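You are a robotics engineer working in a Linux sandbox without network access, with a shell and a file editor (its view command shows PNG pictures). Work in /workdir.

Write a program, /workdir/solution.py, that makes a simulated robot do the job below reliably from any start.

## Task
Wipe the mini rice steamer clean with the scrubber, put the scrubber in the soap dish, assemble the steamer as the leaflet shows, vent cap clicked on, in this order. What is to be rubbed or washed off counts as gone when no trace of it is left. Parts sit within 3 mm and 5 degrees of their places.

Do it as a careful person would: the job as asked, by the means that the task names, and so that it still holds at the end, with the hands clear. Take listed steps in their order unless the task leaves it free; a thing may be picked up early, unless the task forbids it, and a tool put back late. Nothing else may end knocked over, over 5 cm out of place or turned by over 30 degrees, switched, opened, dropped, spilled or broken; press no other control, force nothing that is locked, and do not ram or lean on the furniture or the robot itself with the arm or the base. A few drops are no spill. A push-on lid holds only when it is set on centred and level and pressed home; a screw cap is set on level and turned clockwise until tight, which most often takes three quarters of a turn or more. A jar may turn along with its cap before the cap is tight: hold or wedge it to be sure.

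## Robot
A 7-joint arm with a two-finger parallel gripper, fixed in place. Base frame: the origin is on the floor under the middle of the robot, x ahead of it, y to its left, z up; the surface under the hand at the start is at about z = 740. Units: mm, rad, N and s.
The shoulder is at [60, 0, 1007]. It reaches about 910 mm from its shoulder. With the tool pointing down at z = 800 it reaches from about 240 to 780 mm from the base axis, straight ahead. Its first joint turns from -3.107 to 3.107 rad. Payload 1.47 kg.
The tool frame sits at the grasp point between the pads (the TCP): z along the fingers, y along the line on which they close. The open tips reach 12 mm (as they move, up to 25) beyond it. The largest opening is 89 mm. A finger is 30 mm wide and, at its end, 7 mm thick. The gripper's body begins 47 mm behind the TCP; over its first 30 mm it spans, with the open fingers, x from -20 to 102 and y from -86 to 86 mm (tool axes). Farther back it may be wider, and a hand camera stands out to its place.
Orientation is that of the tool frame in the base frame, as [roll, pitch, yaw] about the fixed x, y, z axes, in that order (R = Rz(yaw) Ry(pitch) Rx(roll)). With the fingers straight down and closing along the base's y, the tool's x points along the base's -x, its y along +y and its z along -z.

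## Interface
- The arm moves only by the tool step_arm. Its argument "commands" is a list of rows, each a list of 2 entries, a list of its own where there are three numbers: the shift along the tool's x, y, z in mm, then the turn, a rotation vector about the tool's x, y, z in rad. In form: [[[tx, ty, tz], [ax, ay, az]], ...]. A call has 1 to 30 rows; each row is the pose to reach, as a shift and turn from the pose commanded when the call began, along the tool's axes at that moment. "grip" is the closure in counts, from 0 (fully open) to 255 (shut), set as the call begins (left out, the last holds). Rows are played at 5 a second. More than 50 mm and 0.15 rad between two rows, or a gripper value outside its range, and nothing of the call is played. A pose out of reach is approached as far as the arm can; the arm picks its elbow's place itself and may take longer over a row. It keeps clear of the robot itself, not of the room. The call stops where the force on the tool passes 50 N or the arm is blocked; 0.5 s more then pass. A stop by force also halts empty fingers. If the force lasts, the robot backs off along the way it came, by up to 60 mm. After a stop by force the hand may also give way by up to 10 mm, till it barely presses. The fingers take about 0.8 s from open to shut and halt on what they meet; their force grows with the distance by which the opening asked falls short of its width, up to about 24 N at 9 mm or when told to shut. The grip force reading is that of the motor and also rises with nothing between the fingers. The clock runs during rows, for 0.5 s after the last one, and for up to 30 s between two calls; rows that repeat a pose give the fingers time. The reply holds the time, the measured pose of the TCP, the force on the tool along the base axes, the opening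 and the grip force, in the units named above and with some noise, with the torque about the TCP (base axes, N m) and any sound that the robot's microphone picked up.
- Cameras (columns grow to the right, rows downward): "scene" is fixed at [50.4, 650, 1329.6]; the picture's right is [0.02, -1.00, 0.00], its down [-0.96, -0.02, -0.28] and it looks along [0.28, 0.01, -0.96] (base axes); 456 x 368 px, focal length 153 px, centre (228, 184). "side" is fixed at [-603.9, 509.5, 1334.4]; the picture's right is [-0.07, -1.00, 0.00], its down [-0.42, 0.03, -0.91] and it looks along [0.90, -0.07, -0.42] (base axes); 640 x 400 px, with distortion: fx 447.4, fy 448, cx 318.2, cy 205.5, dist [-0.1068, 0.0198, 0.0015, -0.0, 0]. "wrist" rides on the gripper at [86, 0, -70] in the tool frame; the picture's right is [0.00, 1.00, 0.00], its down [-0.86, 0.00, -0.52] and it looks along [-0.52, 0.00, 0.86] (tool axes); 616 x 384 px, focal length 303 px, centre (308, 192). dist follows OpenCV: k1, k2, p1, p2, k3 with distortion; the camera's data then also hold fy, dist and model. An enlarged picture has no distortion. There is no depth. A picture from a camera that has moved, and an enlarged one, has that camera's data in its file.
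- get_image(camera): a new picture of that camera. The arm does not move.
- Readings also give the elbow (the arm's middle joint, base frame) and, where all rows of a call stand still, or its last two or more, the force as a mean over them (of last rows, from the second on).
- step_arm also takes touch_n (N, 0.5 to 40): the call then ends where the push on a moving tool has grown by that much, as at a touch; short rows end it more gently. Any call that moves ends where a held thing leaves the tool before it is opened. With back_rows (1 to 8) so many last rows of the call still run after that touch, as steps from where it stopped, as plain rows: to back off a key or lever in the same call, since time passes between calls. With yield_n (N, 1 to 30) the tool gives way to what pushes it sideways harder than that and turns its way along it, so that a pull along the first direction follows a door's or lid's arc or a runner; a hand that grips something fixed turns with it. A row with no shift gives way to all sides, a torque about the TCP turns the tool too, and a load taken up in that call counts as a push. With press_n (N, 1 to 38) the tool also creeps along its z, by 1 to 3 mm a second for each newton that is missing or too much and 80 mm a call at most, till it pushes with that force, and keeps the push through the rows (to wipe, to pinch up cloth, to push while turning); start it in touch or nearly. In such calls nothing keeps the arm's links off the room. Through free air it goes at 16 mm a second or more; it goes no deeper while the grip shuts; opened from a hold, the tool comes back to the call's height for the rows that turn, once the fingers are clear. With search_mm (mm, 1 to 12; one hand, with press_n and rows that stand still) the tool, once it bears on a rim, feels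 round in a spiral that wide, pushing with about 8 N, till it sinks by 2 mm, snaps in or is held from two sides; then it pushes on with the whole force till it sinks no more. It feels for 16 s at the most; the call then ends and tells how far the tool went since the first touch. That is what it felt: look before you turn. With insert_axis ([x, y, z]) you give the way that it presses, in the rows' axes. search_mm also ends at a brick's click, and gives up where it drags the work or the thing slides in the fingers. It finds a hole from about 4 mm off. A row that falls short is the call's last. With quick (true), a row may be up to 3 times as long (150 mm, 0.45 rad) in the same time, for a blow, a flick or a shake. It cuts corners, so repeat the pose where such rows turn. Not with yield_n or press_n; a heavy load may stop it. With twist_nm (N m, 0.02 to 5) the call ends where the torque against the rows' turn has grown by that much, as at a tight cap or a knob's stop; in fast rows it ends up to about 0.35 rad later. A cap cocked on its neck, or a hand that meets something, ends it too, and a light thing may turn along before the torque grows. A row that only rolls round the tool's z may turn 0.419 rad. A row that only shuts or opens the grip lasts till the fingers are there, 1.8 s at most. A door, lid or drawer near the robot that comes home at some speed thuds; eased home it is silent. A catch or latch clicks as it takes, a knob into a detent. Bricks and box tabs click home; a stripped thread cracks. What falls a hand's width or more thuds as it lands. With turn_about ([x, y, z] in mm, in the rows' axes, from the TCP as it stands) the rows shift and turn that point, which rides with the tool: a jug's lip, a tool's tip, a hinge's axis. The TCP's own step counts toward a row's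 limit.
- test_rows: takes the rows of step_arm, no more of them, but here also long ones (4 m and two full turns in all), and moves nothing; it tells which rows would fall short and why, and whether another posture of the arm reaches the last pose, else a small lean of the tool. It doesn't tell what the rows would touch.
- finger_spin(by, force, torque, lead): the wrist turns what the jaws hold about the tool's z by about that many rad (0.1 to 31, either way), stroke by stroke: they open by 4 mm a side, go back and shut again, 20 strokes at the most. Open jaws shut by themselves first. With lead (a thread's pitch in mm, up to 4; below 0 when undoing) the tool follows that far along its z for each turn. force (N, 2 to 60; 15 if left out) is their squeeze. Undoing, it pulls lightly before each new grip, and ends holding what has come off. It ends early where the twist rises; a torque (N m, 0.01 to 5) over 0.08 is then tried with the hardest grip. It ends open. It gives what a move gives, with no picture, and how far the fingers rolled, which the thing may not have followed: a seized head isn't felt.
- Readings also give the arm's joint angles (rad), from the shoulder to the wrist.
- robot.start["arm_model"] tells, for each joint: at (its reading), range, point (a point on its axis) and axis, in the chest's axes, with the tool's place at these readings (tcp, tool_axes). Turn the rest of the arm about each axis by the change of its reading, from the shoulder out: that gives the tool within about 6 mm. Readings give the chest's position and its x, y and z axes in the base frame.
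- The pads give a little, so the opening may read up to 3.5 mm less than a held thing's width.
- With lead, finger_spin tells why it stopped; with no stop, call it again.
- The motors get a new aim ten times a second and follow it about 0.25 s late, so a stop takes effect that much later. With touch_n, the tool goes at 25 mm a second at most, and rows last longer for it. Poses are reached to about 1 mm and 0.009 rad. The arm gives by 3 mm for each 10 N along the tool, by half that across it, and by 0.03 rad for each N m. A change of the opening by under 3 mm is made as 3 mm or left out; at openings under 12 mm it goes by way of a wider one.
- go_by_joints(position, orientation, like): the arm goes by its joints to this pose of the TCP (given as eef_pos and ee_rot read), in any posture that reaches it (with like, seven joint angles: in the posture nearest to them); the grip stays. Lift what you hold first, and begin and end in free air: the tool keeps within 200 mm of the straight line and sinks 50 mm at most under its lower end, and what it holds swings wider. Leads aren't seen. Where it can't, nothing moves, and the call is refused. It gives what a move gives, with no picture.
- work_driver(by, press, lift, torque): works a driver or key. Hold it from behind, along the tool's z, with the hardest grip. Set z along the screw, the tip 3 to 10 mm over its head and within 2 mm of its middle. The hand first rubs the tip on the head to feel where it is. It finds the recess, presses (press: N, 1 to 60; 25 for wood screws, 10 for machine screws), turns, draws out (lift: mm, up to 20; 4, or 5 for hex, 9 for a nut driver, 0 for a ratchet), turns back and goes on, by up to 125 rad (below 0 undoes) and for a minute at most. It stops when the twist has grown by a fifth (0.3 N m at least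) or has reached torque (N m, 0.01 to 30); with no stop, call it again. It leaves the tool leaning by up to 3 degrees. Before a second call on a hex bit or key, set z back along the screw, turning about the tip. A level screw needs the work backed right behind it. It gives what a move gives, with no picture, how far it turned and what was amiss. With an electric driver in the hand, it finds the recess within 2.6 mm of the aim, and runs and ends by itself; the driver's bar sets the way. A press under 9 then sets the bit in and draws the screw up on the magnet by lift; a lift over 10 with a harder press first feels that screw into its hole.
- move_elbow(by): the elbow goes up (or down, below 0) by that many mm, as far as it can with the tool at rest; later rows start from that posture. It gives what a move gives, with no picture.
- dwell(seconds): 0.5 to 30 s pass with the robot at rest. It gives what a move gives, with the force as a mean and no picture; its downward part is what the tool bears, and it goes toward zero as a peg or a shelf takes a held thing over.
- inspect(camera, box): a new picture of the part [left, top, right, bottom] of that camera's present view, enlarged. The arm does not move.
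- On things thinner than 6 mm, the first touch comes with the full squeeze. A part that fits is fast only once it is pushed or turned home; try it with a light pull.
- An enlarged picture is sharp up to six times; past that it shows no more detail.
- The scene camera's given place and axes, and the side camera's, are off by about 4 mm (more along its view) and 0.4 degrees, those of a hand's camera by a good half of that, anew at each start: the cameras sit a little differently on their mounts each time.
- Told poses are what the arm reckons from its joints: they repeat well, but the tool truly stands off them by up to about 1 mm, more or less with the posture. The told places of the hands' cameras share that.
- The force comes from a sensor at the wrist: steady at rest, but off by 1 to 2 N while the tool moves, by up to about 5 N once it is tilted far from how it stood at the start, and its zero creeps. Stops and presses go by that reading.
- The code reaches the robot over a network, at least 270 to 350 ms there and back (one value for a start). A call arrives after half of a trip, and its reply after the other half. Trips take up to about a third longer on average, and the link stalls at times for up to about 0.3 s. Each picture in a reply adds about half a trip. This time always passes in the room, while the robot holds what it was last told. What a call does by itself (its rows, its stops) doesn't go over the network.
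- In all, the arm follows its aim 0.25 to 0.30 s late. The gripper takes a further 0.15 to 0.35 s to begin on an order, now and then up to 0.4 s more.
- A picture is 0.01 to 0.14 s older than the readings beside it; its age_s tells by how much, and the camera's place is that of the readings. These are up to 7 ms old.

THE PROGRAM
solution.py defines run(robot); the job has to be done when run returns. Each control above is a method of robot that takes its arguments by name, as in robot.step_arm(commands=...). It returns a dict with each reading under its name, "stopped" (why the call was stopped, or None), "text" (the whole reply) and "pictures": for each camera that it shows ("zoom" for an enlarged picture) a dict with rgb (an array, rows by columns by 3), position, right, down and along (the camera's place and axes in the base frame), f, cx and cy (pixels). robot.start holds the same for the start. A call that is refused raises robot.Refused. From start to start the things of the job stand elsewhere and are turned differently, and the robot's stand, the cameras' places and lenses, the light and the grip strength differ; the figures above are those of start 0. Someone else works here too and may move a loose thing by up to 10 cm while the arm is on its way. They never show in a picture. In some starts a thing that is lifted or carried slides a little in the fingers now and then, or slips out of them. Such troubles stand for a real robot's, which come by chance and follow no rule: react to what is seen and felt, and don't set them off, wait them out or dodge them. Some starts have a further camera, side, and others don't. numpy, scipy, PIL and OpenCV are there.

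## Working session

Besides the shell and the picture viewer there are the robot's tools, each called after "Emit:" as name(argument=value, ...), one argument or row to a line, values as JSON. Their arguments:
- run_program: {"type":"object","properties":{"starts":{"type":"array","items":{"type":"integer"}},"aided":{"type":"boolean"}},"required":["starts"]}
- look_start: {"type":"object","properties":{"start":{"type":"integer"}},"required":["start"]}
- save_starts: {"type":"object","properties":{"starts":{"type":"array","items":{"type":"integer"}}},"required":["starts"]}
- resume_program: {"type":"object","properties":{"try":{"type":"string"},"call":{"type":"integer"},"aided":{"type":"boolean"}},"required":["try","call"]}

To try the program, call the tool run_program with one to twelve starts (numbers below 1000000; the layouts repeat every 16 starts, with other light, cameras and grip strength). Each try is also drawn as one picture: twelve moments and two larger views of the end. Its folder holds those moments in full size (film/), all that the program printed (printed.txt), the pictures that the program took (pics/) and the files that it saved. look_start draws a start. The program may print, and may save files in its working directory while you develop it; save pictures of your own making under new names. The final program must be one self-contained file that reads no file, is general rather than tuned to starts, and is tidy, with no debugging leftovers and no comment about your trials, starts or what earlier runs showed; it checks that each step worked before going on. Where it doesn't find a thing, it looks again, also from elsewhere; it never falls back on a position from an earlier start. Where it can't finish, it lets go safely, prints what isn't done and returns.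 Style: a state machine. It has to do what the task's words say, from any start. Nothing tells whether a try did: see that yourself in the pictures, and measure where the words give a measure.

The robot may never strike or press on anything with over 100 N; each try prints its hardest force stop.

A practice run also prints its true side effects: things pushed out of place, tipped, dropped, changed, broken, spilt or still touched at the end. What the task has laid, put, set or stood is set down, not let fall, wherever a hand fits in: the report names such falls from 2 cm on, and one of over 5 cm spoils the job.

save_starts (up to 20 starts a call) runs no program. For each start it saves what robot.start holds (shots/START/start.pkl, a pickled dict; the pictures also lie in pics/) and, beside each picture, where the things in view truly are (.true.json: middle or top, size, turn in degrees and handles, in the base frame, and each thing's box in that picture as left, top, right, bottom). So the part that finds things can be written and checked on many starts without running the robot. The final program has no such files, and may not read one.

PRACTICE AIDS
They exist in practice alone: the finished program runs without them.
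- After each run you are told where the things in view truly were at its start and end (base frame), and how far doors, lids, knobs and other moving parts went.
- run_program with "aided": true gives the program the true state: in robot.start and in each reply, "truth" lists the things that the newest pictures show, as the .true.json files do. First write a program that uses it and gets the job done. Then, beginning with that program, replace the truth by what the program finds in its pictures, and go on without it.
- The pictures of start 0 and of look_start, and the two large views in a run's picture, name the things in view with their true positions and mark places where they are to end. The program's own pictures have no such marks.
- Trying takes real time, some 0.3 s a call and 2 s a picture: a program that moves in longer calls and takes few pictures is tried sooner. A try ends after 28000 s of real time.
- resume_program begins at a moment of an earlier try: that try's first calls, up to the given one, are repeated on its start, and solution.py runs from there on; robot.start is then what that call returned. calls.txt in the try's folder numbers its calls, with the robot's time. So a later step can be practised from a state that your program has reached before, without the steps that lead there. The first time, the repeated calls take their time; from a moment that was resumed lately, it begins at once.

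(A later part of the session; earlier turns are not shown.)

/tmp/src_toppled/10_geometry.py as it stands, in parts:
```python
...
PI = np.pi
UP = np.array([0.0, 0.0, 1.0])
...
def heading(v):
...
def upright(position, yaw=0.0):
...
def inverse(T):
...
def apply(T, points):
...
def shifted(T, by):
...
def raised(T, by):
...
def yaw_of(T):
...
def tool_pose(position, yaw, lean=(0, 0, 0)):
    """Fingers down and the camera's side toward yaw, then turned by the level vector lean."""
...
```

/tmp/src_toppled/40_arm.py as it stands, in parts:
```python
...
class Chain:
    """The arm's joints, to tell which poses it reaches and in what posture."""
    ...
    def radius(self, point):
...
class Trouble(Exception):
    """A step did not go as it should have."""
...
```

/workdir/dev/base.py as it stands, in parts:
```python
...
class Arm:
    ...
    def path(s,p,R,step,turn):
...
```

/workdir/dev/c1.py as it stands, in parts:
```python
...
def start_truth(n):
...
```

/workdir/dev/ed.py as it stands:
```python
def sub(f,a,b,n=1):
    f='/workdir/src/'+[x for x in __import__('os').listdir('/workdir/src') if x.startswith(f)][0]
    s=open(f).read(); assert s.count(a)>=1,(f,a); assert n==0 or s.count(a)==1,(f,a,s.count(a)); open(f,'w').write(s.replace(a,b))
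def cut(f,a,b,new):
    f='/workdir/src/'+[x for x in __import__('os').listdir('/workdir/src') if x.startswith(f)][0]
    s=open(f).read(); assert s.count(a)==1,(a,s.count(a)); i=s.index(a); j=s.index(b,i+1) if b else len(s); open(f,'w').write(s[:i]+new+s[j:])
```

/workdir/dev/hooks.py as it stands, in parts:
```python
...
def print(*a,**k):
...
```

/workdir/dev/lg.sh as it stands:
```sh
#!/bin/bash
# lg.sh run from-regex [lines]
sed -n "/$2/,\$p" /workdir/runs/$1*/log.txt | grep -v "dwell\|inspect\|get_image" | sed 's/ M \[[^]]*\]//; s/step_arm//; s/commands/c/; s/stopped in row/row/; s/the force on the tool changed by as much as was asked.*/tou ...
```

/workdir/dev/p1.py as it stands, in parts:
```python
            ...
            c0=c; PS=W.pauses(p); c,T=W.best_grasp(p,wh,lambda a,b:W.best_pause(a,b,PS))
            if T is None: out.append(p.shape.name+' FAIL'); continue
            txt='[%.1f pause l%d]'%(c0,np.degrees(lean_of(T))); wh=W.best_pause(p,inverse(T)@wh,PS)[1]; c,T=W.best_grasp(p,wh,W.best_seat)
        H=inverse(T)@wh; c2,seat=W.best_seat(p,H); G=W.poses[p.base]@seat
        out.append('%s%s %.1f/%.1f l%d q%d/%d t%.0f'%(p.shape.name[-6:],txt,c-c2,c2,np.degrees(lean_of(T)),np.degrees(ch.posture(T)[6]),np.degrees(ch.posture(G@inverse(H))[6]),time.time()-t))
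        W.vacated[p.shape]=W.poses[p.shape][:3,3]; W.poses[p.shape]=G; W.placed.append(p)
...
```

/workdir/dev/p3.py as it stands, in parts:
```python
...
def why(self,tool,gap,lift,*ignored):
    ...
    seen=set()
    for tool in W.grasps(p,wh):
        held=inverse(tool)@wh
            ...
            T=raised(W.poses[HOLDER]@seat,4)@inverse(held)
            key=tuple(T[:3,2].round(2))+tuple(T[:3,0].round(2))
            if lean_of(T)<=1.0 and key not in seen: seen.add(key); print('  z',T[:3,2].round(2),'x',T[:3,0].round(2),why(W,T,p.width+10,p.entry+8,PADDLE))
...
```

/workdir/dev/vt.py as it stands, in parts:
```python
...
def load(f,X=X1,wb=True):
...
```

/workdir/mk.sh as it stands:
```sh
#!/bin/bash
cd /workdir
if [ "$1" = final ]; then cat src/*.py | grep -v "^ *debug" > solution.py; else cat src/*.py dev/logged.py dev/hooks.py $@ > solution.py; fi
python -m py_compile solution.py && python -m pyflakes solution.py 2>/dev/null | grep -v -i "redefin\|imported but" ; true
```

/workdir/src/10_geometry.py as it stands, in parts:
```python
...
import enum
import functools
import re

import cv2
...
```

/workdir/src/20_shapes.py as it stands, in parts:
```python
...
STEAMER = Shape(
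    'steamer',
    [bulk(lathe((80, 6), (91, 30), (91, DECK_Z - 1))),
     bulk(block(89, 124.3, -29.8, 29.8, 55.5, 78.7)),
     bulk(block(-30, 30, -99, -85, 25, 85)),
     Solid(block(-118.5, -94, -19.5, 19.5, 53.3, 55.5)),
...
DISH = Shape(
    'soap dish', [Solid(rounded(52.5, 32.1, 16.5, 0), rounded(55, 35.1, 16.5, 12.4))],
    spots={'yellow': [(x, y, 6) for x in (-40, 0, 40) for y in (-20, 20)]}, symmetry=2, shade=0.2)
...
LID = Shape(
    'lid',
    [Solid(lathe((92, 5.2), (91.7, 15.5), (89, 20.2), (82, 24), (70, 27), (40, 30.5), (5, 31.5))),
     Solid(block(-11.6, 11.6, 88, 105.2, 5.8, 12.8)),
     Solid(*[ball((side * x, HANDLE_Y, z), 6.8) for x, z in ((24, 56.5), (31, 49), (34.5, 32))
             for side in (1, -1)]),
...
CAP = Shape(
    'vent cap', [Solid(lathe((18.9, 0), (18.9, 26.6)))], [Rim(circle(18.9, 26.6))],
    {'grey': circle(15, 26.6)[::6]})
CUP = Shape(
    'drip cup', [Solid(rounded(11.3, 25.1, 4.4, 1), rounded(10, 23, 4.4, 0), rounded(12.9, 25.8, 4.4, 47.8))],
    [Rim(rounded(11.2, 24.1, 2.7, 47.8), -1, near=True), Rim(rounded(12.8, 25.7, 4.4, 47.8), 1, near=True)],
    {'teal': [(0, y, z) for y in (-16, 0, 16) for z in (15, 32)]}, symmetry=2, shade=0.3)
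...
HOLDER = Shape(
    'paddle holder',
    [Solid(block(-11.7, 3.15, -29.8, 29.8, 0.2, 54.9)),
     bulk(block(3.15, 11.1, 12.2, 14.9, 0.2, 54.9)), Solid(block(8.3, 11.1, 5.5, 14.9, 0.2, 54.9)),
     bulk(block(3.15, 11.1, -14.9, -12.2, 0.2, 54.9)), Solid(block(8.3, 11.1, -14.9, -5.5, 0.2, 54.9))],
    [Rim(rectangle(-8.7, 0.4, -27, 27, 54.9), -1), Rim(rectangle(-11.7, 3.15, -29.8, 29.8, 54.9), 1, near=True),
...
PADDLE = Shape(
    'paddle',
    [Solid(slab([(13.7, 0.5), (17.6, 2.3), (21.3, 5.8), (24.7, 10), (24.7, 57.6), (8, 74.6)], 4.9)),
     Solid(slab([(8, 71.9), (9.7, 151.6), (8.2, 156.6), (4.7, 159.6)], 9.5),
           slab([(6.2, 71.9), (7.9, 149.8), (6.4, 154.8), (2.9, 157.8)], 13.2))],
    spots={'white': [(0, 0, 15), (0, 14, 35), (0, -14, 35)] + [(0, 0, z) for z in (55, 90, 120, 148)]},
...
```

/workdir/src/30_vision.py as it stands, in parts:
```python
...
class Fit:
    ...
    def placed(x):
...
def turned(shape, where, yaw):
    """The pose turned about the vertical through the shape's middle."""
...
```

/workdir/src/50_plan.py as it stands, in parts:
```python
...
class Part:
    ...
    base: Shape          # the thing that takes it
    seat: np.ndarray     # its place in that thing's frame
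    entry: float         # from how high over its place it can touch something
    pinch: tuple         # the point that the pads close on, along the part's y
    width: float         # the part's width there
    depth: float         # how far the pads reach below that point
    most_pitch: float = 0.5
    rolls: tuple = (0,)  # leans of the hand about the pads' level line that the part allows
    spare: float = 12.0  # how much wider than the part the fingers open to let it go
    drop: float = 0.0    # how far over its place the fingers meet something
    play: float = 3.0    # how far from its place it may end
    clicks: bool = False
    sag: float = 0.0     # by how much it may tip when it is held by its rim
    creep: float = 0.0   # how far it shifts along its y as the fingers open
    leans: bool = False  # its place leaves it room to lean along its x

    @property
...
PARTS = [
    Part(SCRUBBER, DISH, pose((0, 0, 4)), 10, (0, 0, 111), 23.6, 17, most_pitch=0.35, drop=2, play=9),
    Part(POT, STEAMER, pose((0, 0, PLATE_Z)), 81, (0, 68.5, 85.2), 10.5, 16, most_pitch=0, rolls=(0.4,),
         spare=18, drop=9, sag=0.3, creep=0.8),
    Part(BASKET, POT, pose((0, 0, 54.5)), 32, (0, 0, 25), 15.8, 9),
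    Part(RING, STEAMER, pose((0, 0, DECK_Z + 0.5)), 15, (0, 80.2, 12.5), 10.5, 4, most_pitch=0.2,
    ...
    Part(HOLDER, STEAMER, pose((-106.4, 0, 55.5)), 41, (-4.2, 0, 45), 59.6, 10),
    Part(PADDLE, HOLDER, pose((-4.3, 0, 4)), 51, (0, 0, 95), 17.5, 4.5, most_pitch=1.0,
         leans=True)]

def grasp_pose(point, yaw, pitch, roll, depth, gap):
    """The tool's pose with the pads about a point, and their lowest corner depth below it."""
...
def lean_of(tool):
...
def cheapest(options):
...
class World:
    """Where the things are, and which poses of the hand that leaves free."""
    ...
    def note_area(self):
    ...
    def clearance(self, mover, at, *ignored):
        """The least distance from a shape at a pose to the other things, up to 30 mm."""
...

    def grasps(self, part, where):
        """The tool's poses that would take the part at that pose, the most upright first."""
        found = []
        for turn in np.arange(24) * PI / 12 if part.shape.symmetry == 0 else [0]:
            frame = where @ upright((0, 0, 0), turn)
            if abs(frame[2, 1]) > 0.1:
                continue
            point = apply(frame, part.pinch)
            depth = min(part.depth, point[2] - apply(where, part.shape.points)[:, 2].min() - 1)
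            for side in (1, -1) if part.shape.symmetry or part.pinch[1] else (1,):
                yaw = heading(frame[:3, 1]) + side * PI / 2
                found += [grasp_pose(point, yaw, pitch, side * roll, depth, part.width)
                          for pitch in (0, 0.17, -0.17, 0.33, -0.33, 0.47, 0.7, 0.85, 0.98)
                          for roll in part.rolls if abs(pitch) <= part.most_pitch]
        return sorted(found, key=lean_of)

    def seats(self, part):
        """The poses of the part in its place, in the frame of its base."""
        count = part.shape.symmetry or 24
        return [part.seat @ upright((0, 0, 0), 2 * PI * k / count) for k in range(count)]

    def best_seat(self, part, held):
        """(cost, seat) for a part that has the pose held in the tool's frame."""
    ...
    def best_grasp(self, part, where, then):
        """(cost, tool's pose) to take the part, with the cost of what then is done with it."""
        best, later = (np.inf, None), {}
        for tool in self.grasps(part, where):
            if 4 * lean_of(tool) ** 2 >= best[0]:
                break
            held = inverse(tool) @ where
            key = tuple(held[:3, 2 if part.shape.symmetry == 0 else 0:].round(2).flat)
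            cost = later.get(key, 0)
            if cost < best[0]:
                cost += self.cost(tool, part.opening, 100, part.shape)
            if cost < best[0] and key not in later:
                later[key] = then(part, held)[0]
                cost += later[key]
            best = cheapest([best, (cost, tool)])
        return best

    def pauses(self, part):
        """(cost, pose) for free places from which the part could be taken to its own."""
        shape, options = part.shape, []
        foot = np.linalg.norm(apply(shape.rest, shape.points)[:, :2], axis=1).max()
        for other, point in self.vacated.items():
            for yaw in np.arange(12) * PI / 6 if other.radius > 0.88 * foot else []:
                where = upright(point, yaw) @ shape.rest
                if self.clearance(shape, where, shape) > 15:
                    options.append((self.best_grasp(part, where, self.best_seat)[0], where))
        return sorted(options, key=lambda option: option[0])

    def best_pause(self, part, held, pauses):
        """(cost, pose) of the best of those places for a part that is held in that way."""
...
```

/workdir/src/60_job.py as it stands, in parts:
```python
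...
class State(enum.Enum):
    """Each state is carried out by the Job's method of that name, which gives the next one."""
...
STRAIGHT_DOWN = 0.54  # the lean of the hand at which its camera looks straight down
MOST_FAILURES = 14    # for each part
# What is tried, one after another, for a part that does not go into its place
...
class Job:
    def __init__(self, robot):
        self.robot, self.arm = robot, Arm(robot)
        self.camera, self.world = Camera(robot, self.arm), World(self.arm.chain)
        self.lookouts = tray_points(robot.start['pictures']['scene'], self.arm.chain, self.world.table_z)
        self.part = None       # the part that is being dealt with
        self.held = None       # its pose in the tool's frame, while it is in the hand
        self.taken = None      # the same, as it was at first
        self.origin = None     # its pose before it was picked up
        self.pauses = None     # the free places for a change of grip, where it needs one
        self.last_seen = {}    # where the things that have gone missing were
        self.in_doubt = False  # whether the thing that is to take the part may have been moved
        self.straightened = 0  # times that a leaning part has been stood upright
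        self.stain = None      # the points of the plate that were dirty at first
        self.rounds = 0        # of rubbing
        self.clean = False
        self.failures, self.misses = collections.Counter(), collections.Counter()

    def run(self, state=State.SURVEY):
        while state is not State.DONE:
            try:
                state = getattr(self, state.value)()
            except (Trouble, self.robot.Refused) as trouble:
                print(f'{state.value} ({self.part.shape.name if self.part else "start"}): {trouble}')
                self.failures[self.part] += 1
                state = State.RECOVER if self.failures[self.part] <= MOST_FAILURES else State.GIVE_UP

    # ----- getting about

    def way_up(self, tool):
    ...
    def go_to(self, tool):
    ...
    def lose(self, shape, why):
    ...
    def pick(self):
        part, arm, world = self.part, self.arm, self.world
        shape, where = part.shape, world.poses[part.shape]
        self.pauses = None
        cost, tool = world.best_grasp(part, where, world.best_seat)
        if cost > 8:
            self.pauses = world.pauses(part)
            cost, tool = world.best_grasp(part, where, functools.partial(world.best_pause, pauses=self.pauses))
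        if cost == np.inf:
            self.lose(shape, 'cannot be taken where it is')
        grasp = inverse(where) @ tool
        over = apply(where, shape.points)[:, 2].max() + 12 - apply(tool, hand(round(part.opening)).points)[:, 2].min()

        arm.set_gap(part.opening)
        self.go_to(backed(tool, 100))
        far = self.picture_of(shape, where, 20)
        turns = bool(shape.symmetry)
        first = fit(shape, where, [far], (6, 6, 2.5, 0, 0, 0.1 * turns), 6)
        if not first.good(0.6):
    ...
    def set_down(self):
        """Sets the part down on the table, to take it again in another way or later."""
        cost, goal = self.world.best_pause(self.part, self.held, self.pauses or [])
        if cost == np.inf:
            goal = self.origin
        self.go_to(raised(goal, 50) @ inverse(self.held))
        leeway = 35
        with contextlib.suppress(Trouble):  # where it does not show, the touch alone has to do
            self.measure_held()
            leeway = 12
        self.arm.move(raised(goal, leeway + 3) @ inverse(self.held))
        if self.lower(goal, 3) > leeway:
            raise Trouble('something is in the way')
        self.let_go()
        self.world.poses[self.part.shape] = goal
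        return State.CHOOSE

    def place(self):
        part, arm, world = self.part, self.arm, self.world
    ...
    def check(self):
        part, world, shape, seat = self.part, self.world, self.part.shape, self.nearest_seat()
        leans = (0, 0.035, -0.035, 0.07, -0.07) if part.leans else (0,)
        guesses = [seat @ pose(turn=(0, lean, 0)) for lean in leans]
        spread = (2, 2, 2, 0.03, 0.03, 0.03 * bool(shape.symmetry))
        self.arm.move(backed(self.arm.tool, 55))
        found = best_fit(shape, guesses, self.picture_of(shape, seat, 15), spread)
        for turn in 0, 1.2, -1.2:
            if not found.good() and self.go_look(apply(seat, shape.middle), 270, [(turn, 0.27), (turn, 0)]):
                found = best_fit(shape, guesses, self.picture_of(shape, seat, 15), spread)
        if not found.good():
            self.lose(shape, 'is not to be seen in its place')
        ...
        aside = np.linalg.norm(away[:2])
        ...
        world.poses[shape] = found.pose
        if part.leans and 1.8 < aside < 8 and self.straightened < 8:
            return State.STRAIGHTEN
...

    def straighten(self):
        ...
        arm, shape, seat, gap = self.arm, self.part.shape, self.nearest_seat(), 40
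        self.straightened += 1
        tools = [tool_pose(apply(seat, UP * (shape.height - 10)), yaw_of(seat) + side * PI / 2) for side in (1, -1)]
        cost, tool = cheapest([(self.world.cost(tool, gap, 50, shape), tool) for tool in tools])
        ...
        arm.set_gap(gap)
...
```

```bash
cd /workdir && cp -r src /tmp/src_025 && cat > /tmp/e.py <<'EOF'
import sys; sys.path.insert(0,'dev')
from ed import *
sub('50','''    spare: float = 12.0  #''','''    moves: tuple = (0,)  # how far along its z the pads may be moved from that point
    spare: float = 12.0  #''')
sub('50','''most_pitch=1.0,
         leans=True)]''','''most_pitch=1.0,
         moves=(0, 48), leans=True)]''')
cut('50','    def grasps(self','    def seats(','''    def grasps(self, part, where):
        """The tool's poses that would take the part at that pose, the most upright first."""
        found = []
        turns = np.arange(24) * PI / 12 if part.shape.symmetry == 0 else [0]
        for turn, move in itertools.product(turns, part.moves):
            frame = where @ upright(UP * move, turn)
            if abs(frame[2, 1]) > 0.1:
                continue
            point = apply(frame, part.pinch)
            depth = min(part.depth, point[2] - apply(where, part.shape.points)[:, 2].min() - 1)
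            for side in (1, -1) if part.shape.symmetry or part.pinch[1] else (1,):
                yaw = heading(frame[:3, 1]) + side * PI / 2
                found += [(move / 20, grasp_pose(point, yaw, pitch, side * roll, depth, part.width))
                          for pitch in (0, 0.17, -0.17, 0.33, -0.33, 0.47, 0.7, 0.85, 0.98)
                          for roll in part.rolls if abs(pitch) <= part.most_pitch]
        return sorted(found, key=lambda grasp: grasp[0] + 4 * lean_of(grasp[1]) ** 2)

''')
cut('50','        for tool in self.grasps(part, where):','    def pauses(','''        for extra, tool in self.grasps(part, where):
            if extra + 4 * lean_of(tool) ** 2 >= best[0]:
                break
            held = inverse(tool) @ where
            key = tuple(held[:3, 2 if part.shape.symmetry == 0 else 0:].round(2).flat)
            cost = extra + later.get(key, 0)
            if cost < best[0]:
                cost += self.cost(tool, part.opening, 100, part.shape)
            if cost < best[0] and key not in later:
                later[key] = then(part, held)[0]
                cost += later[key]
            best = cheapest([best, (cost, tool)])
        return best

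''')
sub('10','import functools\n','import functools\nimport itertools\n')
EOF
python /tmp/e.py && ./mk.sh && sed -i 's/for tool in W.grasps(p,wh):/for ex,tool in W.grasps(p,wh):/; s/key=tuple(T\[:3,2\]/key=(ex,)+tuple(T[:3,2]/; s/print(.  z./print(ex,"  z"/' dev/p3.py && OMP_NUM_THREADS=1 python dev/p3.py 100 118 107 130 | grep -v "^0.0"
```

```text
100 [377. 540. 796.] -54.0
2.4   z [ 0.45 -0.62 -0.64] x [-0.38  0.52 -0.76] lean 0.87 beyond 5 hi False lo False q None room 30 arm None cost inf
2.4   z [-0.45  0.62 -0.64] x [ 0.38 -0.52 -0.76] lean 0.87 beyond -43 hi True lo True q [0.75 0.45 0.   1.67 0.99 1.14 1.19] room -4 arm 114 cost inf
2.4   z [ 0.39 -0.53 -0.75] x [-0.44  0.61 -0.66] lean 0.72 beyond -2 hi False lo False q None room 30 arm None cost inf
2.4   z [-0.39  0.53 -0.75] x [ 0.44 -0.61 -0.66] lean 0.72 beyond -42 hi True lo True q [0.79 0.43 0.   1.65 0.82 1.1  1.33] room 1 arm 129 cost inf
2.4   z [ 0.33 -0.45 -0.83] x [-0.49  0.67 -0.56] lean 0.59 beyond -6 hi False lo False q None room 30 arm None cost inf
2.4   z [-0.33  0.45 -0.83] x [ 0.49 -0.67 -0.56] lean 0.59 beyond -41 hi True lo True q [0.83 0.42 0.   1.62 0.67 1.08 1.45] room 15 arm 141 cost 1.5
118 [394.   2. 796.] -2.0
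2.4   z [ 0.76 -0.03 -0.64] x [-0.64  0.02 -0.76] lean 0.87 beyond -149 hi False lo False q [ 0.01 -1.37 -0.1   3.34 -0.28  0.31 -2.93] room 30 arm 151 cost inf
2.4   z [-0.76  0.03 -0.64] x [ 0.64 -0.02 -0.76] lean 0.87 beyond 19 hi True lo True q [-0.01  0.37  0.    1.69  0.02  1.95  0.02] room -4 arm 138 cost inf
2.4   z [ 0.66 -0.02 -0.75] x [-0.75  0.02 -0.66] lean 0.72 beyond -165 hi True lo False q [ 0.06 -1.23 -0.1   3.2  -0.25  0.45 -2.93] room 30 arm 168 cost inf
2.4   z [-0.66  0.02 -0.75] x [ 0.75 -0.02 -0.66] lean 0.72 beyond -4 hi True lo True q [-0.01  0.23  0.    1.82  0.02  1.81  0.02] room 1 arm 157 cost inf
2.4   z [ 0.56 -0.02 -0.83] x [-0.83  0.03 -0.56] lean 0.59 beyond -182 hi True lo True q [ 0.1  -1.1  -0.11  3.08 -0.23  0.58 -2.93] room 30 arm 182 cost 1.8
2.4   z [-0.56  0.02 -0.83] x [ 0.83 -0.03 -0.56] lean 0.59 beyond -29 hi True lo True q [-0.01  0.12  0.    1.93  0.01  1.69  0.02] room 15 arm 171 cost 1.4
107 [415. 533. 796.] -129.0
2.4   z [-0.48 -0.59 -0.64] x [ 0.41  0.5  -0.76] lean 0.87 beyond 247 hi False lo False q None room 30 arm None cost inf
2.4   z [ 0.48  0.59 -0.64] x [-0.41 -0.5  -0.76] lean 0.87 beyond -3 hi True lo True q [ 1.18  0.27  0.    2.13  1.13 -0.25  2.22] room -4 arm 83 cost inf
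2.4   z [-0.42 -0.51 -0.75] x [ 0.47  0.58 -0.66] lean 0.72 beyond 224 hi False lo False q None room 30 arm None cost inf
2.4   z [ 0.42  0.51 -0.75] x [-0.47 -0.58 -0.66] lean 0.72 beyond -3 hi True lo True q [ 0.94  0.2   0.    2.15 -0.48  0.07 -2.62] room 1 arm 98 cost inf
2.4   z [-0.35 -0.43 -0.83] x [ 0.52  0.65 -0.56] lean 0.59 beyond 199 hi False lo False q None room 30 arm None cost inf
2.4   z [ 0.35  0.43 -0.83] x [-0.52 -0.65 -0.56] lean 0.59 beyond -3 hi True lo True q [ 0.98  0.21  0.    2.06 -0.19  0.28 -2.88] room 15 arm 108 cost 1.9
130 [623. -30. 796.] 171.0
2.4   z [-0.76  0.11 -0.64] x [ 0.64 -0.1  -0.76] lean 0.87 beyond 248 hi False lo False q None room 30 arm None cost inf
2.4   z [ 0.76 -0.11 -0.64] x [-0.64  0.1  -0.76] lean 0.87 beyond -3 hi True lo False q [ 0.14  0.04  0.    2.49  0.76 -0.32  2.6 ] room -4 arm 75 cost inf
2.4   z [-0.65  0.1  -0.75] x [ 0.74 -0.11 -0.66] lean 0.72 beyond 225 hi False lo False q None room 30 arm None cost inf
2.4   z [ 0.65 -0.1  -0.75] x [-0.74  0.11 -0.66] lean 0.72 beyond -3 hi True lo True q [-0.13 -0.02  0.    2.43 -0.64  0.02 -2.48] room 1 arm 101 cost inf
2.4   z [-0.55  0.08 -0.83] x [ 0.82 -0.12 -0.56] lean 0.59 beyond 200 hi False lo False q None room 30 arm None cost inf
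2.4   z [ 0.55 -0.08 -0.83] x [-0.82  0.12 -0.56] lean 0.59 beyond -3 hi True lo True q [-0.06 -0.03  0.    2.36 -0.22  0.23 -2.85] room 15 arm 109 cost 2.1
[-3.05 -2.02 -3.05  0.55 -3.05 -0.3  -3.05] [3.05 2.06 3.05 3.16 3.05 3.11 3.05]
```

```bash
cd /workdir && cat > /tmp/e.py <<'EOF'
import sys; sys.path.insert(0,'dev')
from ed import *
s=open('src/50_plan.py').read().rstrip('\n')+'''

    def plan(self, part):
        """The tool's pose to take the part, and the places to set it down for a change of grip
        where its own is hard to reach without one."""
        where = self.poses[part.shape]
        cost, tool = self.best_grasp(part, where, self.best_seat)
        pauses = [option for option in self.pauses(part) if option[0] < cost - 2] if cost > 8 else []
        if pauses:
            _, other = self.best_grasp(part, where, functools.partial(self.best_pause, pauses=pauses))
            if other is not None:
                return other, pauses
        return tool, []


'''
open('src/50_plan.py','w').write(s)
cut('60','''        self.pauses = None
        cost, tool = world.best_grasp''','''            self.lose(shape, 'cannot be taken''','''        tool, self.pauses = world.plan(part)
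        if tool is None:
''')
sub('60','self.pauses = None     #','self.pauses = []       #')
sub('60','self.pauses or [])','self.pauses)')
sub('60','''                state = State.RECOVER if self.failures[self.part] <= MOST_FAILURES else State.GIVE_UP
''','''                state = State.RECOVER
            if state is not State.DONE and self.failures[self.part] > MOST_FAILURES:
                state = State.GIVE_UP
''')
sub('60','''        self.world.poses[self.part.shape] = goal
        return State.CHOOSE
''','''        self.world.poses[self.part.shape] = goal
        self.failures[self.part] += 1
        return State.CHOOSE
''')
sub('60','self.failures','self.setbacks',0)
sub('60','MOST_FAILURES = 14    # for each part','MOST_SETBACKS = 16    # for each part')
sub('60','MOST_FAILURES','MOST_SETBACKS',0)
EOF
python /tmp/e.py && ./mk.sh && cat > dev/p2.py <<'EOF'
exec(open('/workdir/dev/c1.py').read())
for seed in map(int,sys.argv[1:]):
    rng=np.random.default_rng(seed); n=seed%16
    ch=Chain(pickle.load(open(f'/workdir/shots/{n}/start.pkl','rb'))); W=World(ch); W.poses=start_truth(n); out=[]; t0=time.time()
    sh=np.zeros(3); dy=0
    if seed>=100:
        sh=np.r_[rng.uniform(-35,35,2),0]
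        for s in list(W.poses): W.poses[s]=shifted(W.poses[s],sh)
        dy=rng.integers(4)*PI/2+rng.uniform(-.2,.2)
        W.poses[STEAMER]=turned(STEAMER,W.poses[STEAMER],dy)
        for s in (CUP,DISH,CAP):
            for k in range(50):
                T=shifted(turned(s,W.poses[s],rng.uniform(-PI,PI)*bool(s.symmetry)),np.r_[rng.uniform(-70,70,2),0])
                if W.clearance(s,T,s)>25 and ch.radius(T[:3,3])>205: W.poses[s]=T; break
        for s in (LID,HOLDER,PADDLE): W.poses[s]=turned(s,W.poses[s],rng.uniform(-.15,.15))
    W.note_area()
    for p in PARTS:
        wh=W.poses[p.shape]; txt=''
        if p.shape is not PADDLE: W.vacated[p.shape]=wh[:3,3]
        for k in range(4):
            T,PS=W.plan(p)
            if not PS: break
            txt+='[pause l%d]'%np.degrees(lean_of(T)); W.poses[p.shape]=wh=W.best_pause(p,inverse(T)@wh,PS)[1]
        if T is None or PS: out.append(p.shape.name+txt+' FAIL r%d'%ch.radius(wh[:3,3])); G=W.poses[p.base]@p.seat
        else:
            H=inverse(T)@wh; c2,seat=W.best_seat(p,H); G=W.poses[p.base]@seat; c=W.cost(T,p.opening,100,p.shape)
            if txt or c+c2>4: out.append('%s%s %.1f/%.1f l%d z%d'%(p.shape.name[-6:],txt,c,c2,np.degrees(lean_of(T)),inverse(H)[2,3]))
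        W.poses[p.shape]=G; W.placed.append(p)
    tools = [tool_pose(apply(G, UP * 150), yaw_of(G) + side * PI / 2) for side in (1, -1)]
    print(seed,n,sh[:2].round(),'dy%d'%np.degrees(dy),'; '.join(out),'str %.1f'%min(W.cost(t,40,50,PADDLE) for t in tools),'%.0fs'%(time.time()-t0),flush=True)
EOF
export OMP_NUM_THREADS=1; (timeout 560 python dev/p2.py $(seq 0 7) $(seq 100 131) > /tmp/a.txt 2>&1 &  timeout 560 python dev/p2.py $(seq 8 15) $(seq 132 163) > /tmp/b.txt 2>&1; wait); cat /tmp/a.txt /tmp/b.txt
```

```text
0 0 [0. 0.] dy0 paddle[pause l9] 4.1/1.4 l56 z105 str 0.0 15s
1 1 [0. 0.] dy0 paddle[pause l0] 3.3/2.1 l48 z103 str 0.0 14s
2 2 [0. 0.] dy0 paddle[pause l0] 3.3/2.1 l48 z103 str 0.0 17s
3 3 [0. 0.] dy0 paddle[pause l9] 3.2/2.1 l48 z103 str 0.0 18s
4 4 [0. 0.] dy0 paddle[pause l9] 3.2/2.3 l48 z103 str 0.0 18s
5 5 [0. 0.] dy0 paddle[pause l0] 3.2/2.1 l48 z103 str 0.0 19s
6 6 [0. 0.] dy0 paddle[pause l0] 3.2/2.1 l48 z103 str 0.0 19s
7 7 [0. 0.] dy0 paddle[pause l0] 3.3/2.1 l48 z103 str 0.0 19s
100 4 [23.  7.] dy-10 paddle[pause l9] 4.2/3.5 l56 z153 str 0.0 32s
101 5 [ 31. -10.] dy2 paddle[pause l9] 3.2/2.1 l48 z103 str 0.0 19s
102 6 [-24.   6.] dy-4 paddle[pause l0] 3.2/2.1 l48 z103 str 0.0 20s
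103 7 [-13. -19.] dy188 paddle[pause l0] 3.2/2.1 l48 z103 str 0.0 21s
104 8 [24. 13.] dy81 paddle[pause l0] 2.3/3.1 l40 z100 str 0.1 20s
105 9 [10. 34.] dy180 paddle[pause l9] 2.3/3.1 l40 z100 str 0.0 21s
106 10 [ 34. -32.] dy0 paddle[pause l0] 2.3/3.6 l40 z100 str 0.1 20s
107 11 [10. -2.] dy275 paddle[pause l0] 4.2/3.9 l56 z153 str 0.1 30s
108 12 [25.  9.] dy-3 paddle[pause l18] 4.1/2.4 l56 z105 str 0.0 13s
109 13 [ 3. 24.] dy86 paddle[pause l18] 2.3/3.5 l40 z100 str 0.1 13s
110 14 [30.  1.] dy0 paddle[pause l9] 4.2/2.4 l56 z105 str 0.0 15s
111 15 [-24. -23.] dy183 paddle[pause l9] 3.2/2.1 l48 z103 str 0.0 12s
112 0 [-27.  24.] dy168 drip cup FAIL r459; paddle[pause l0] 3.3/2.1 l48 z103 str 0.0 24s
113 1 [-30. -24.] dy272 paddle[pause l0] 4.2/4.2 l56 z153 str 0.1 19s
114 2 [ 16. -25.] dy4 paddle[pause l0] 3.2/2.1 l48 z103 str 0.0 13s
115 3 [14.  7.] dy97 paddle[pause l9] 4.1/2.9 l56 z105 str 0.1 13s
116 4 [-23.  26.] dy10 paddle[pause l0] 3.2/2.1 l48 z103 str 0.0 14s
117 5 [ 26. -24.] dy-3 paddle[pause l9] 2.3/3.1 l40 z100 str 0.0 14s
118 6 [30. 31.] dy83 paddle[pause l0] 4.3/1.8 l56 z153 str 0.1 22s
119 7 [32. 16.] dy171 paddle[pause l0] 3.3/2.1 l48 z103 str 0.0 15s
120 8 [ 25. -31.] dy183 paddle[pause l0] 3.2/2.1 l48 z103 str 0.0 14s
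121 9 [  9. -14.] dy1 paddle[pause l9] 3.2/2.1 l48 z103 str 0.0 15s
8 8 [0. 0.] dy0 paddle[pause l0] 3.3/2.1 l48 z103 str 0.0 13s
9 9 [0. 0.] dy0 paddle[pause l9] 3.2/2.1 l48 z103 str 0.0 13s
10 10 [0. 0.] dy0 paddle[pause l0] 2.3/3.2 l40 z100 str 0.1 17s
11 11 [0. 0.] dy0 paddle[pause l0] 3.3/2.1 l48 z103 str 0.0 18s
12 12 [0. 0.] dy0 paddle[pause l9] 3.2/2.1 l48 z103 str 0.0 18s
13 13 [0. 0.] dy0 paddle[pause l18] 2.2/3.1 l40 z100 str 0.0 18s
14 14 [0. 0.] dy0 paddle[pause l0] 4.2/1.9 l56 z105 str 0.0 21s
15 15 [0. 0.] dy0 paddle[pause l18] 3.2/2.1 l48 z103 str 0.0 18s
132 4 [-25.  21.] dy8 paddle[pause l0] 3.2/2.1 l48 z103 str 0.0 20s
133 5 [33.  1.] dy1 paddle[pause l9] 3.2/2.1 l48 z103 str 0.0 19s
134 6 [33.  0.] dy96 paddle[pause l0] 4.2/1.7 l56 z105 str 0.1 20s
135 7 [  3. -15.] dy101 paddle[pause l0] 3.2/2.5 l48 z103 str 0.1 20s
136 8 [-26. -30.] dy-2 paddle[pause l0] 3.3/2.1 l48 z103 str 0.0 19s
137 9 [ 25. -16.] dy272 paddle[pause l9] 4.2/3.8 l56 z153 str 0.9 31s
138 10 [ 5. 20.] dy100 paddle[pause l0] 3.3/2.1 l48 z103 str 0.0 20s
139 11 [-6.  5.] dy170 paddle[pause l0] 3.3/2.1 l48 z103 str 0.0 20s
140 12 [12.  8.] dy263 paddle[pause l9] 4.2/3.8 l56 z153 str inf 26s
141 13 [17. 35.] dy262 paddle[pause l18] 4.2/3.7 l56 z153 str 0.9 21s
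142 14 [-33. -27.] dy100 paddle[pause l0] 4.2/2.8 l56 z105 str 0.1 14s
143 15 [-6. 33.] dy3 paddle[pause l18] 2.2/3.1 l40 z100 str 0.0 12s
144 0 [ 20. -31.] dy260 paddle[pause l9] 4.2/3.8 l56 z153 str inf 21s
145 1 [  7. -16.] dy-6 paddle[pause l0] 3.3/2.1 l48 z103 str 0.0 14s
146 2 [21. -8.] dy266 paddle[pause l0] 4.3/3.9 l56 z153 str 0.1 20s
147 3 [34. 20.] dy181 paddle[pause l18] 2.3/3.1 l40 z100 str 0.0 14s
148 4 [10.  3.] dy273 paddle[pause l9] 4.2/3.8 l56 z153 str inf 22s
149 5 [-29. -17.] dy185 paddle[pause l0] 3.2/2.1 l48 z103 str 0.0 14s
150 6 [-35.  30.] dy-3 paddle[pause l0] 3.3/2.1 l48 z103 str 0.0 15s
151 7 [ -1. -10.] dy274 paddle[pause l0] 4.3/4.1 l56 z153 str 0.1 23s
152 8 [-20. -17.] dy270 paddle[pause l0] 4.2/3.8 l56 z153 str 0.1 22s
```

```bash
cd /workdir && python - <<'EOF'
s=open('dev/p2.py').read()
w=open('dev/p3.py').read(); w=w[w.index('def why'):w.index('for seed')]
s=s.replace('for seed in',w+'for seed in',1)
s=s.replace("        if T is None or PS: out","""        if T is None:
            print({k.name:v[:3,3].round().tolist() for k,v in W.poses.items()},np.degrees(yaw_of(wh)))
            for ex,tool in W.grasps(p,wh): print('pick',why(W,tool,p.opening,100,p.shape),'seat %.1f'%W.best_seat(p,inverse(tool)@wh)[0])
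        if T is None or PS: out""")
s=s.replace("    print(seed,n","    for t in tools: print(why(W,t,40,50,PADDLE))\n    print(seed,n")
open('dev/p4.py','w').write(s)
EOF
OMP_NUM_THREADS=1 python dev/p4.py 112 140
```

```text
{'scrubber': [176.0, 344.0, 744.0], 'steamer': [366.0, 510.0, 740.0], 'soap dish': [176.0, 344.0, 740.0], 'pot': [366.0, 510.0, 785.0], 'basket': [366.0, 510.0, 840.0], 'sealing ring': [366.0, 510.0, 861.0], 'lid': [366.0, 510.0, 870.0], 'valve': [333.0, 484.0, 900.0], 'drip cup': [350.0, 356.0, 740.0], 'paddle holder': [-4.0, 668.0, 744.0], 'paddle': [642.0, 181.0, 750.0], 'vent cap': [333.0, 484.0, 900.0]} 166.7937743638491
pick lean 0.00 beyond -184 hi True lo True q [ 0.89  0.26  0.    2.28 -0.    0.6   1.12] room -9 arm 99 cost inf seat 1.4
pick lean 0.00 beyond -184 hi True lo True q [ 0.89  0.26  0.    2.28 -0.    0.6  -2.02] room -9 arm 99 cost inf seat 1.4
pick lean 0.17 beyond -194 hi True lo True q [ 0.93  0.23  0.    2.34 -0.31  0.53  1.43] room -9 arm 94 cost inf seat inf
pick lean 0.17 beyond -157 hi True lo True q [0.83 0.3  0.   2.19 0.22 0.75 0.89] room -8 arm 99 cost inf seat 1.4
pick lean 0.17 beyond -157 hi True lo True q [ 0.83  0.3   0.    2.19  0.22  0.75 -2.25] room -8 arm 99 cost inf seat inf
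pick lean 0.17 beyond -194 hi True lo True q [ 0.93  0.23  0.    2.34 -0.31  0.53 -1.71] room -9 arm 94 cost inf seat 1.4
pick lean 0.33 beyond -201 hi True lo True q [ 0.97  0.22  0.    2.36 -0.64  0.53  1.76] room -9 arm 83 cost inf seat 4.4
pick lean 0.33 beyond -134 hi True lo True q [0.77 0.36 0.   2.09 0.35 0.9  0.75] room -6 arm 98 cost inf seat 2.2
pick lean 0.33 beyond -134 hi True lo True q [ 0.77  0.36  0.    2.09  0.35  0.9  -2.39] room -6 arm 98 cost inf seat 4.4
pick lean 0.33 beyond -201 hi True lo True q [ 0.97  0.22  0.    2.36 -0.64  0.53 -1.38] room -9 arm 84 cost inf seat 2.2
pick lean 0.47 beyond -204 hi True lo True q [ 1.02  0.23  0.    2.36 -0.89  0.59  2.01] room -9 arm 74 cost inf seat 6.3
pick lean 0.47 beyond -118 hi True lo True q [ 0.72  0.43  0.    2.    0.44  1.04 -2.48] room -5 arm 99 cost inf seat 6.3
lean 0.00 beyond -95 hi True lo True q [ 0.7   0.34  0.17  1.66 -0.06  1.15 -2.93] room 27 arm 148 cost 0.4
lean 0.00 beyond -42 hi True lo True q [0.85 0.34 0.   1.66 0.   1.15 0.17] room 27 arm 148 cost 0.0
112 0 [-27.  24.] dy168 drip cup FAIL r459; paddle[pause l0] 3.3/2.1 l48 z103 str 0.0 23s
lean 0.00 beyond 60 hi False lo False q None room 27 arm None cost inf
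lean 0.00 beyond 60 hi False lo False q None room 27 arm None cost inf
140 12 [12.  8.] dy263 paddle[pause l9] 4.2/3.8 l56 z153 str inf 20s
```

```bash
cd /workdir && cat > /tmp/e.py <<'EOF'
import sys; sys.path.insert(0,'dev')
from ed import *
sub('60','''        if cost == np.inf:
            raise Trouble('it does not sit right')
        self.go_to(raised(tool, 50))''','''        self.straightenings = self.straightenings - 1 if cost < np.inf else 0
        if cost == np.inf:
            return State.CHECK
        self.go_to(raised(tool, 50))''')
sub('60','''        self.straightened += 1
''','')
sub('60',"self.straightened = 0  # times that a leaning part has been stood upright","self.straightenings = 8  # that are left for a leaning part")
sub('60',"and self.straightened < 8:","and self.straightenings > 0:")
EOF
python /tmp/e.py; for s in 44 42 45; do grep "^== pick paddle call" runs/025_start$s/log.txt; done; ls runs/025_start44/st | tr '\n' ' '; head -5 runs/025_start44/calls.txt; grep -c . runs/025_start44/calls.txt
cat > dev/x.py <<'EOF'
RESUME='/workdir/runs/025_start44/st/NNN.pkl'
def PATCH(J):
    J.setbacks=J.failures; J.pauses=[]; J.straightenings=8
PARTS[-1].moves=(48,)
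_cost=World.cost
def _c(self,tool,gap,lift,*ig):
    if lift==59 and (self.poses[HOLDER]-self.poses[STEAMER])[:2,3]@tool[:2,0]>0: return np.inf
    return _cost(self,tool,gap,lift,*ig)
World.cost=_c
EOF
```

```text
== pick paddle call 363
== pick paddle call 386
== pick paddle call 388
== pick paddle call 414
== pick paddle call 347
== pick paddle call 371
0.pkl 114.pkl 128.pkl 131.pkl 147.pkl 158.pkl 161.pkl 176.pkl 187.pkl 190.pkl 201.pkl 204.pkl 210.pkl 227.pkl 240.pkl 243.pkl 257.pkl 268.pkl 271.pkl 285.pkl 296.pkl 303.pkl 31.pkl 318.pkl 329.pkl 332.pkl 349.pkl 360.pkl 363.pkl 379.pkl 386.pkl 402.pkl 420.pkl 432.pkl 435.pkl 45.pkl 60.pkl 76.pkl 81.pkl 94.pkl 97.pkl 1 1.3 s move_elbow
2 8.3 s step_arm
3 9.6 s step_arm
4 10.9 s dwell
5 11.2 s get_image
436
```

```bash
cd /workdir && sed -i 's/NNN/363/' dev/x.py && ./mk.sh dev/x.py
```

```text
(no output)
```

Emit:
resume_program(
  try="025_start44",
  call=363,
  aided=true,
)

```text
start 44: the program ran to its end; ended at 820 s after 72 calls; force stops 0; side effects: none; picture: runs/026_start44/film.png
truly, at the start (base frame, mm): scrubber middle [348.0, 628.0, 809.0], turned 134.0 degrees; mini rice steamer middle [431.0, 450.0, 812.0], turned -43.0 degrees; wand dish top [275.0, 352.0, 744.0], turned -41.0 degrees; mini steamer pot middle [149.0, 499.0, 787.0], turned 134.0 degrees; steam basket middle [599.0, 60.0, 761.0], turned 141.0 degrees; sealing ring middle [639.0, 260.0, 752.0], turned 141.0 degrees; mini steamer lid middle [203.0, 687.0, 776.0], turned 72.0 degrees; steam valve middle [74.0, 623.0, 754.0], turned 134.0 degrees; drip cup middle [342.0, 249.0, 764.0], turned -97.0 degrees; paddle holder middle [20.0, 565.0, 771.0], turned 29.0 degrees; mini rice paddle middle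 [748.0, 173.0, 750.0], turned 90.0 degrees; vent cap middle [533.0, 169.0, 757.0], turned 141.0 degrees
truly, at the end (base frame, mm): scrubber middle [275.0, 352.0, 809.0], turned 174.0 degrees; mini rice steamer middle [431.0, 450.0, 812.0], turned -43.0 degrees; wand dish top [275.0, 352.0, 744.0], turned -41.0 degrees; mini steamer pot middle [427.0, 452.0, 829.0], turned 62.0 degrees; steam basket middle [428.0, 453.0, 858.0], turned -175.0 degrees; sealing ring middle [429.0, 453.0, 870.0], turned 173.0 degrees; mini steamer lid middle [434.0, 456.0, 903.0], turned -42.0 degrees; steam valve middle [458.0, 483.0, 911.0], turned 92.0 degrees; drip cup middle [508.0, 380.0, 824.0], turned 137.0 degrees; paddle holder middle [350.0, 525.0, 823.0], turned -43.0 degrees; mini rice paddle middle [347.0, 528.0, 880.0], turned 137.0 degrees; vent cap middle [457.0, 482.0, 915.0], turned -169.0 degrees; dish tray middle [178.0, 605.0, 746.0], turned -46.0 degrees; soap dish middle [275.0, 352.0, 747.0], turned -41.0 degrees; leaflet middle [727.0, 624.0, 873.0], turned -62.0 degrees
The steamer is clean and assembled.
```

```bash
cd /workdir && dev/lg.sh 026_start44 '== pick paddle' 120 200 | grep -v "dwell\|inspect" | tail -62; ls runs/026_start44/ov | grep jpg | tr '\n' ' '
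```

```text
FIT 003_pick_paddle 1.00 n87 [747.3 172.4 751.6] y50.8 t90.0 d [0. 0. 0.1] [0. 0. 0.] T [748.0, 173.0, 750.0] y90.0 t90 z[744.0, 757.0]
 375 697s {c: 6, touch_n: 5} [787.5, 221.8, 776.1] F [-0.3, -0.3, -0.1] gap 37.2 
 376 699s {c: 4, grip: 255} [787.5, 221.7, 776.0] F [-0.3, -0.3, 0.0] gap 19.6 
 377 701s {c: 4} [787.3, 221.8, 806.1] F [-0.4, -0.2, -0.6] gap 19.6 
FIT 004_measure_held_paddle 0.95 n44 [746.9 172.5 781.2] y-133.7 t90.2 d [ 0.2 0. -0.2] [-0. 0.3 -0.1] T [748.0, 173.0, 780.0] y-18.0 t90 z[774.0, 787.0]
 380 707s {c: 15} [653.1, 181.4, 1000.8] F [-0.2, -0.2, -0.2] gap 19.6 
== set_down paddle call 380
 381 714s {c: 30} [599.8, 196.5, 1000.1] F [-0.5, -0.1, -0.9] gap 19.6 
 382 716s {c: 7} [606.5, 205.8, 1001.2] F [-0.5, -0.5, 0.0] gap 19.6 
 383 719s {c: 9} [607.6, 204.2, 825.4] F [-0.6, -0.8, 0.0] gap 19.6 
FIT 005_measure_held_paddle 0.98 n45 [638.8 259.1 800. ] y-105.3 t89.7 d [-0.1 -0.1 0.4] [ 0.1 -0.2 -0. ] T [638.0, 259.0, 800.0] y-108.0 t90 z[792.0, 807.0]
 386 722s {c: 2} [607.0, 205.8, 791.4] F [-0.3, -0.2, 0.3] gap 19.6 
 387 725s {c: 8, touch_n: 3} [606.2, 206.2, 775.9] F [-0.5, 0.0, 0.2] gap 19.6 q [ 0.19 0.86 0.34 1.35 -0.46 1.28 -0.39] STOP row 8: touch
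 388 727s {c: 4, grip: 170} [606.2, 206.2, 775.9] F [-0.4, 0.0, 0.1] gap 29.3 
== choose paddle call 388
== pick paddle call 388
 389 734s {c: 4, grip: 147} [606.2, 206.2, 775.9] F [-0.5, 0.1, 0.2] gap 37.2 
 390 737s {c: 12} [604.9, 205.3, 996.7] F [-0.5, 0.0, 0.0] gap 37.2 
 391 738s move_elbow {by: 150} [605.2, 205.6, 997.1] F [-0.4, -0.2, 0.2] gap 37.2 out of reach, approached as far as the arm can: row 1
 392 742s {c: 15} [601.6, 196.5, 994.9] F [-0.2, -0.4, -0.3] gap 37.2 
 393 744s {c: 7} [602.1, 197.0, 873.6] F [0.1, 0.0, -0.3] gap 37.2 
FIT 006_pick_paddle 0.94 n96 [637.8 261.8 751. ] y-119.7 t90.0 d [-0.8 1.1 0.2] [-0. -0. 0.3] T [637.0, 261.0, 750.0] y-81.0 t90 z[744.0, 757.0]
 396 748s {c: 3} [601.4, 197.9, 795.4] F [0.1, -0.5, 0.0] gap 37.2 
FIT 007_pick_paddle 0.94 n96 [637.5 261.2 750.8] y-119.7 t90.0 d [-0.3 -0.6 -0.2] [-0. -0. 0.] T [637.0, 261.0, 750.0] y-81.0 t90 z[744.0, 757.0]
FIT 008_pick_paddle 0.92 n192 [637.6 261.4 751. ] y-119.7 t90.0 d [0.1 0.2 0.2] [ 0. -0. 0.] T [637.0, 261.0, 750.0] y-81.0 t90 z[744.0, 757.0]
 399 752s {c: 6, touch_n: 5} [601.0, 196.7, 773.0] F [-0.3, 0.0, -0.3] gap 37.2 
 400 754s {c: 4, grip: 255} [600.9, 196.8, 773.2] F [-0.2, 0.0, -0.2] gap 19.2 
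 401 756s {c: 4} [601.1, 197.1, 802.8] F [-0.3, -0.4, -0.5] gap 19.2 
FIT 009_measure_held_paddle 0.96 n77 [637.7 261.6 780.1] y-136.0 t89.8 d [-0.4 -0.2 0.2] [ 0.2 -0.1 -0.1] T [637.0, 262.0, 780.0] y-75.0 t90 z[774.0, 787.0]
 404 761s {c: 10} [600.1, 196.7, 998.8] F [-0.2, 0.0, -0.5] gap 19.2 
== place paddle call 404
 405 768s {c: 30} [432.5, 460.8, 1097.4] F [-0.5, -0.1, -0.2] gap 19.2 
 406 770s {c: 8} [364.2, 512.0, 1122.6] F [0.0, 0.0, -0.8] gap 19.2 
 407 772s go_by_joints {} [363.7, 512.3, 1123.0] F [-0.3, 0.0, -0.5] gap 19.2 q [0.78 0.41 0.03 1.18 0.58 1.57 1.55] 
 408 774s {c: 5} [364.4, 512.6, 1030.1] F [0.2, 0.0, 0.1] gap 19.2 
FIT 010_measure_base_holder 0.00 n0 [350.5 524.9 823.2] y-42.7 t0.0 d [0. 0. 0.] [0. 0. 0.] T [350.0, 525.0, 823.0] y-43.0 t0 z[796.0, 851.0]
FIT 011_measure_held_paddle 1.00 n79 [346.9 528.4 954.6] y137.0 t0.3 d [-0.3 -0. 1.1] [-0. -0.1 -0. ] T [348.0, 528.0, 956.0] y137.0 t0 z[876.0, 1036.0]
 412 778s {c: 2} [364.1, 512.3, 1011.7] F [-0.1, 0.0, -0.4] gap 19.2 
FIT 012_measure_held_paddle 1.00 n67 [346.2 528.2 936.8] y137.6 t1.5 d [-0.7 0. 0.6] [-0. 1.4 -0.1] T [348.0, 527.0, 938.0] y138.0 t0 z[858.0, 1018.0]
 415 781s {c: 1} [367.2, 509.9, 1010.8] F [-0.2, 0.0, -0.4] gap 19.2 
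FIT 013_measure_held_paddle 0.95 n66 [348.3 527.9 936.3] y137.2 t1.3 d [-0.5 -0. 0.3] [-0.1 0.8 -0.1] T [350.0, 527.0, 938.0] y137.0 t1 z[857.0, 1018.0]
FIT 014_measure_base_holder 0.00 n0 [350.5 524.9 823.2] y-42.7 t0.0 d [0. 0. 0.] [0. 0. 0.] T [350.0, 525.0, 823.0] y-43.0 t0 z[796.0, 851.0]
 419 784s {c: 1} [366.7, 508.9, 1010.8] F [-0.1, 0.0, -0.6] gap 19.2 
 421 791s {c: 22, touch_n: 4} [367.6, 509.7, 953.1] F [-0.2, -0.1, 0.5] gap 19.2 q [0.76 0.43 0.06 1.61 0.66 1.2 1.29] STOP row 22: touch
## paddle short by -0.4
 422 793s {c: 4, grip: 170} [367.6, 509.7, 953.1] F [-0.2, 0.0, -0.2] gap 29.3 
== straighten paddle call 422
 423 795s {c: 4} [367.7, 509.2, 1023.2] F [-0.2, -0.1, -0.4] gap 29.3 
 424 801s {c: 25} [347.3, 528.1, 1018.5] F [-0.5, 0.1, -0.2] gap 29.3 
 425 802s {c: 1} [347.2, 527.7, 998.9] F [0.0, 0.0, 0.0] gap 29.3 
 426 804s {c: 4, grip: 140} [347.3, 527.6, 999.1] F [0.0, 0.1, 0.0] gap 40.5 
 427 808s {c: 13, touch_n: 4} [347.1, 527.7, 948.5] F [-0.1, 0.3, 0.1] gap 40.5 
 429 811s {c: 4, grip: 255} [347.1, 527.8, 948.8] F [0.0, 0.0, 0.2] gap 12.7 
 430 813s {c: 4, grip: 209} [347.1, 527.8, 948.9] F [-0.1, 0.0, 0.4] gap 16.0 
 431 815s {c: 4, grip: 140} [347.1, 527.8, 948.8] F [0.0, 0.1, 0.0] gap 40.0 
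== check paddle call 431
 432 817s {c: 2} [347.0, 528.0, 1003.6] F [-0.1, 0.3, -0.7] gap 40.0 
FIT 015_check_paddle 1.00 n63 [347. 528.1 880.1] y137.1 t0.3 d [-0.3 0.2 0.6] [ 0.2 -0.2 -0.2] T [347.0, 528.0, 880.0] y137.0 t0 z[800.0, 960.0]
## paddle away 0.4,0.6 [-4.7 0.3 4.6] [-0.3 -0. -0.2] 1.0
== choose paddle call 434
 435 820s {c: 1} [346.9, 528.0, 1018.8] F [-0.2, 0.2, -0.3] gap 40.0 
>> The steamer is clean and assembled.
001_pick_paddle.jpg 002_pick_paddle.jpg 003_pick_paddle.jpg 004_measure_held_paddle.jpg 005_measure_held_paddle.jpg 006_pick_paddle.jpg 007_pick_paddle.jpg 008_pick_paddle.jpg 009_measure_held_paddle.jpg 010_measure_base_holder.jpg 011_measure_held_paddle.jpg 012_measure_held_paddle.jpg 013_measure_held_paddle.jpg 014_measure_base_holder.jpg 015_check_paddle.jpg 
```

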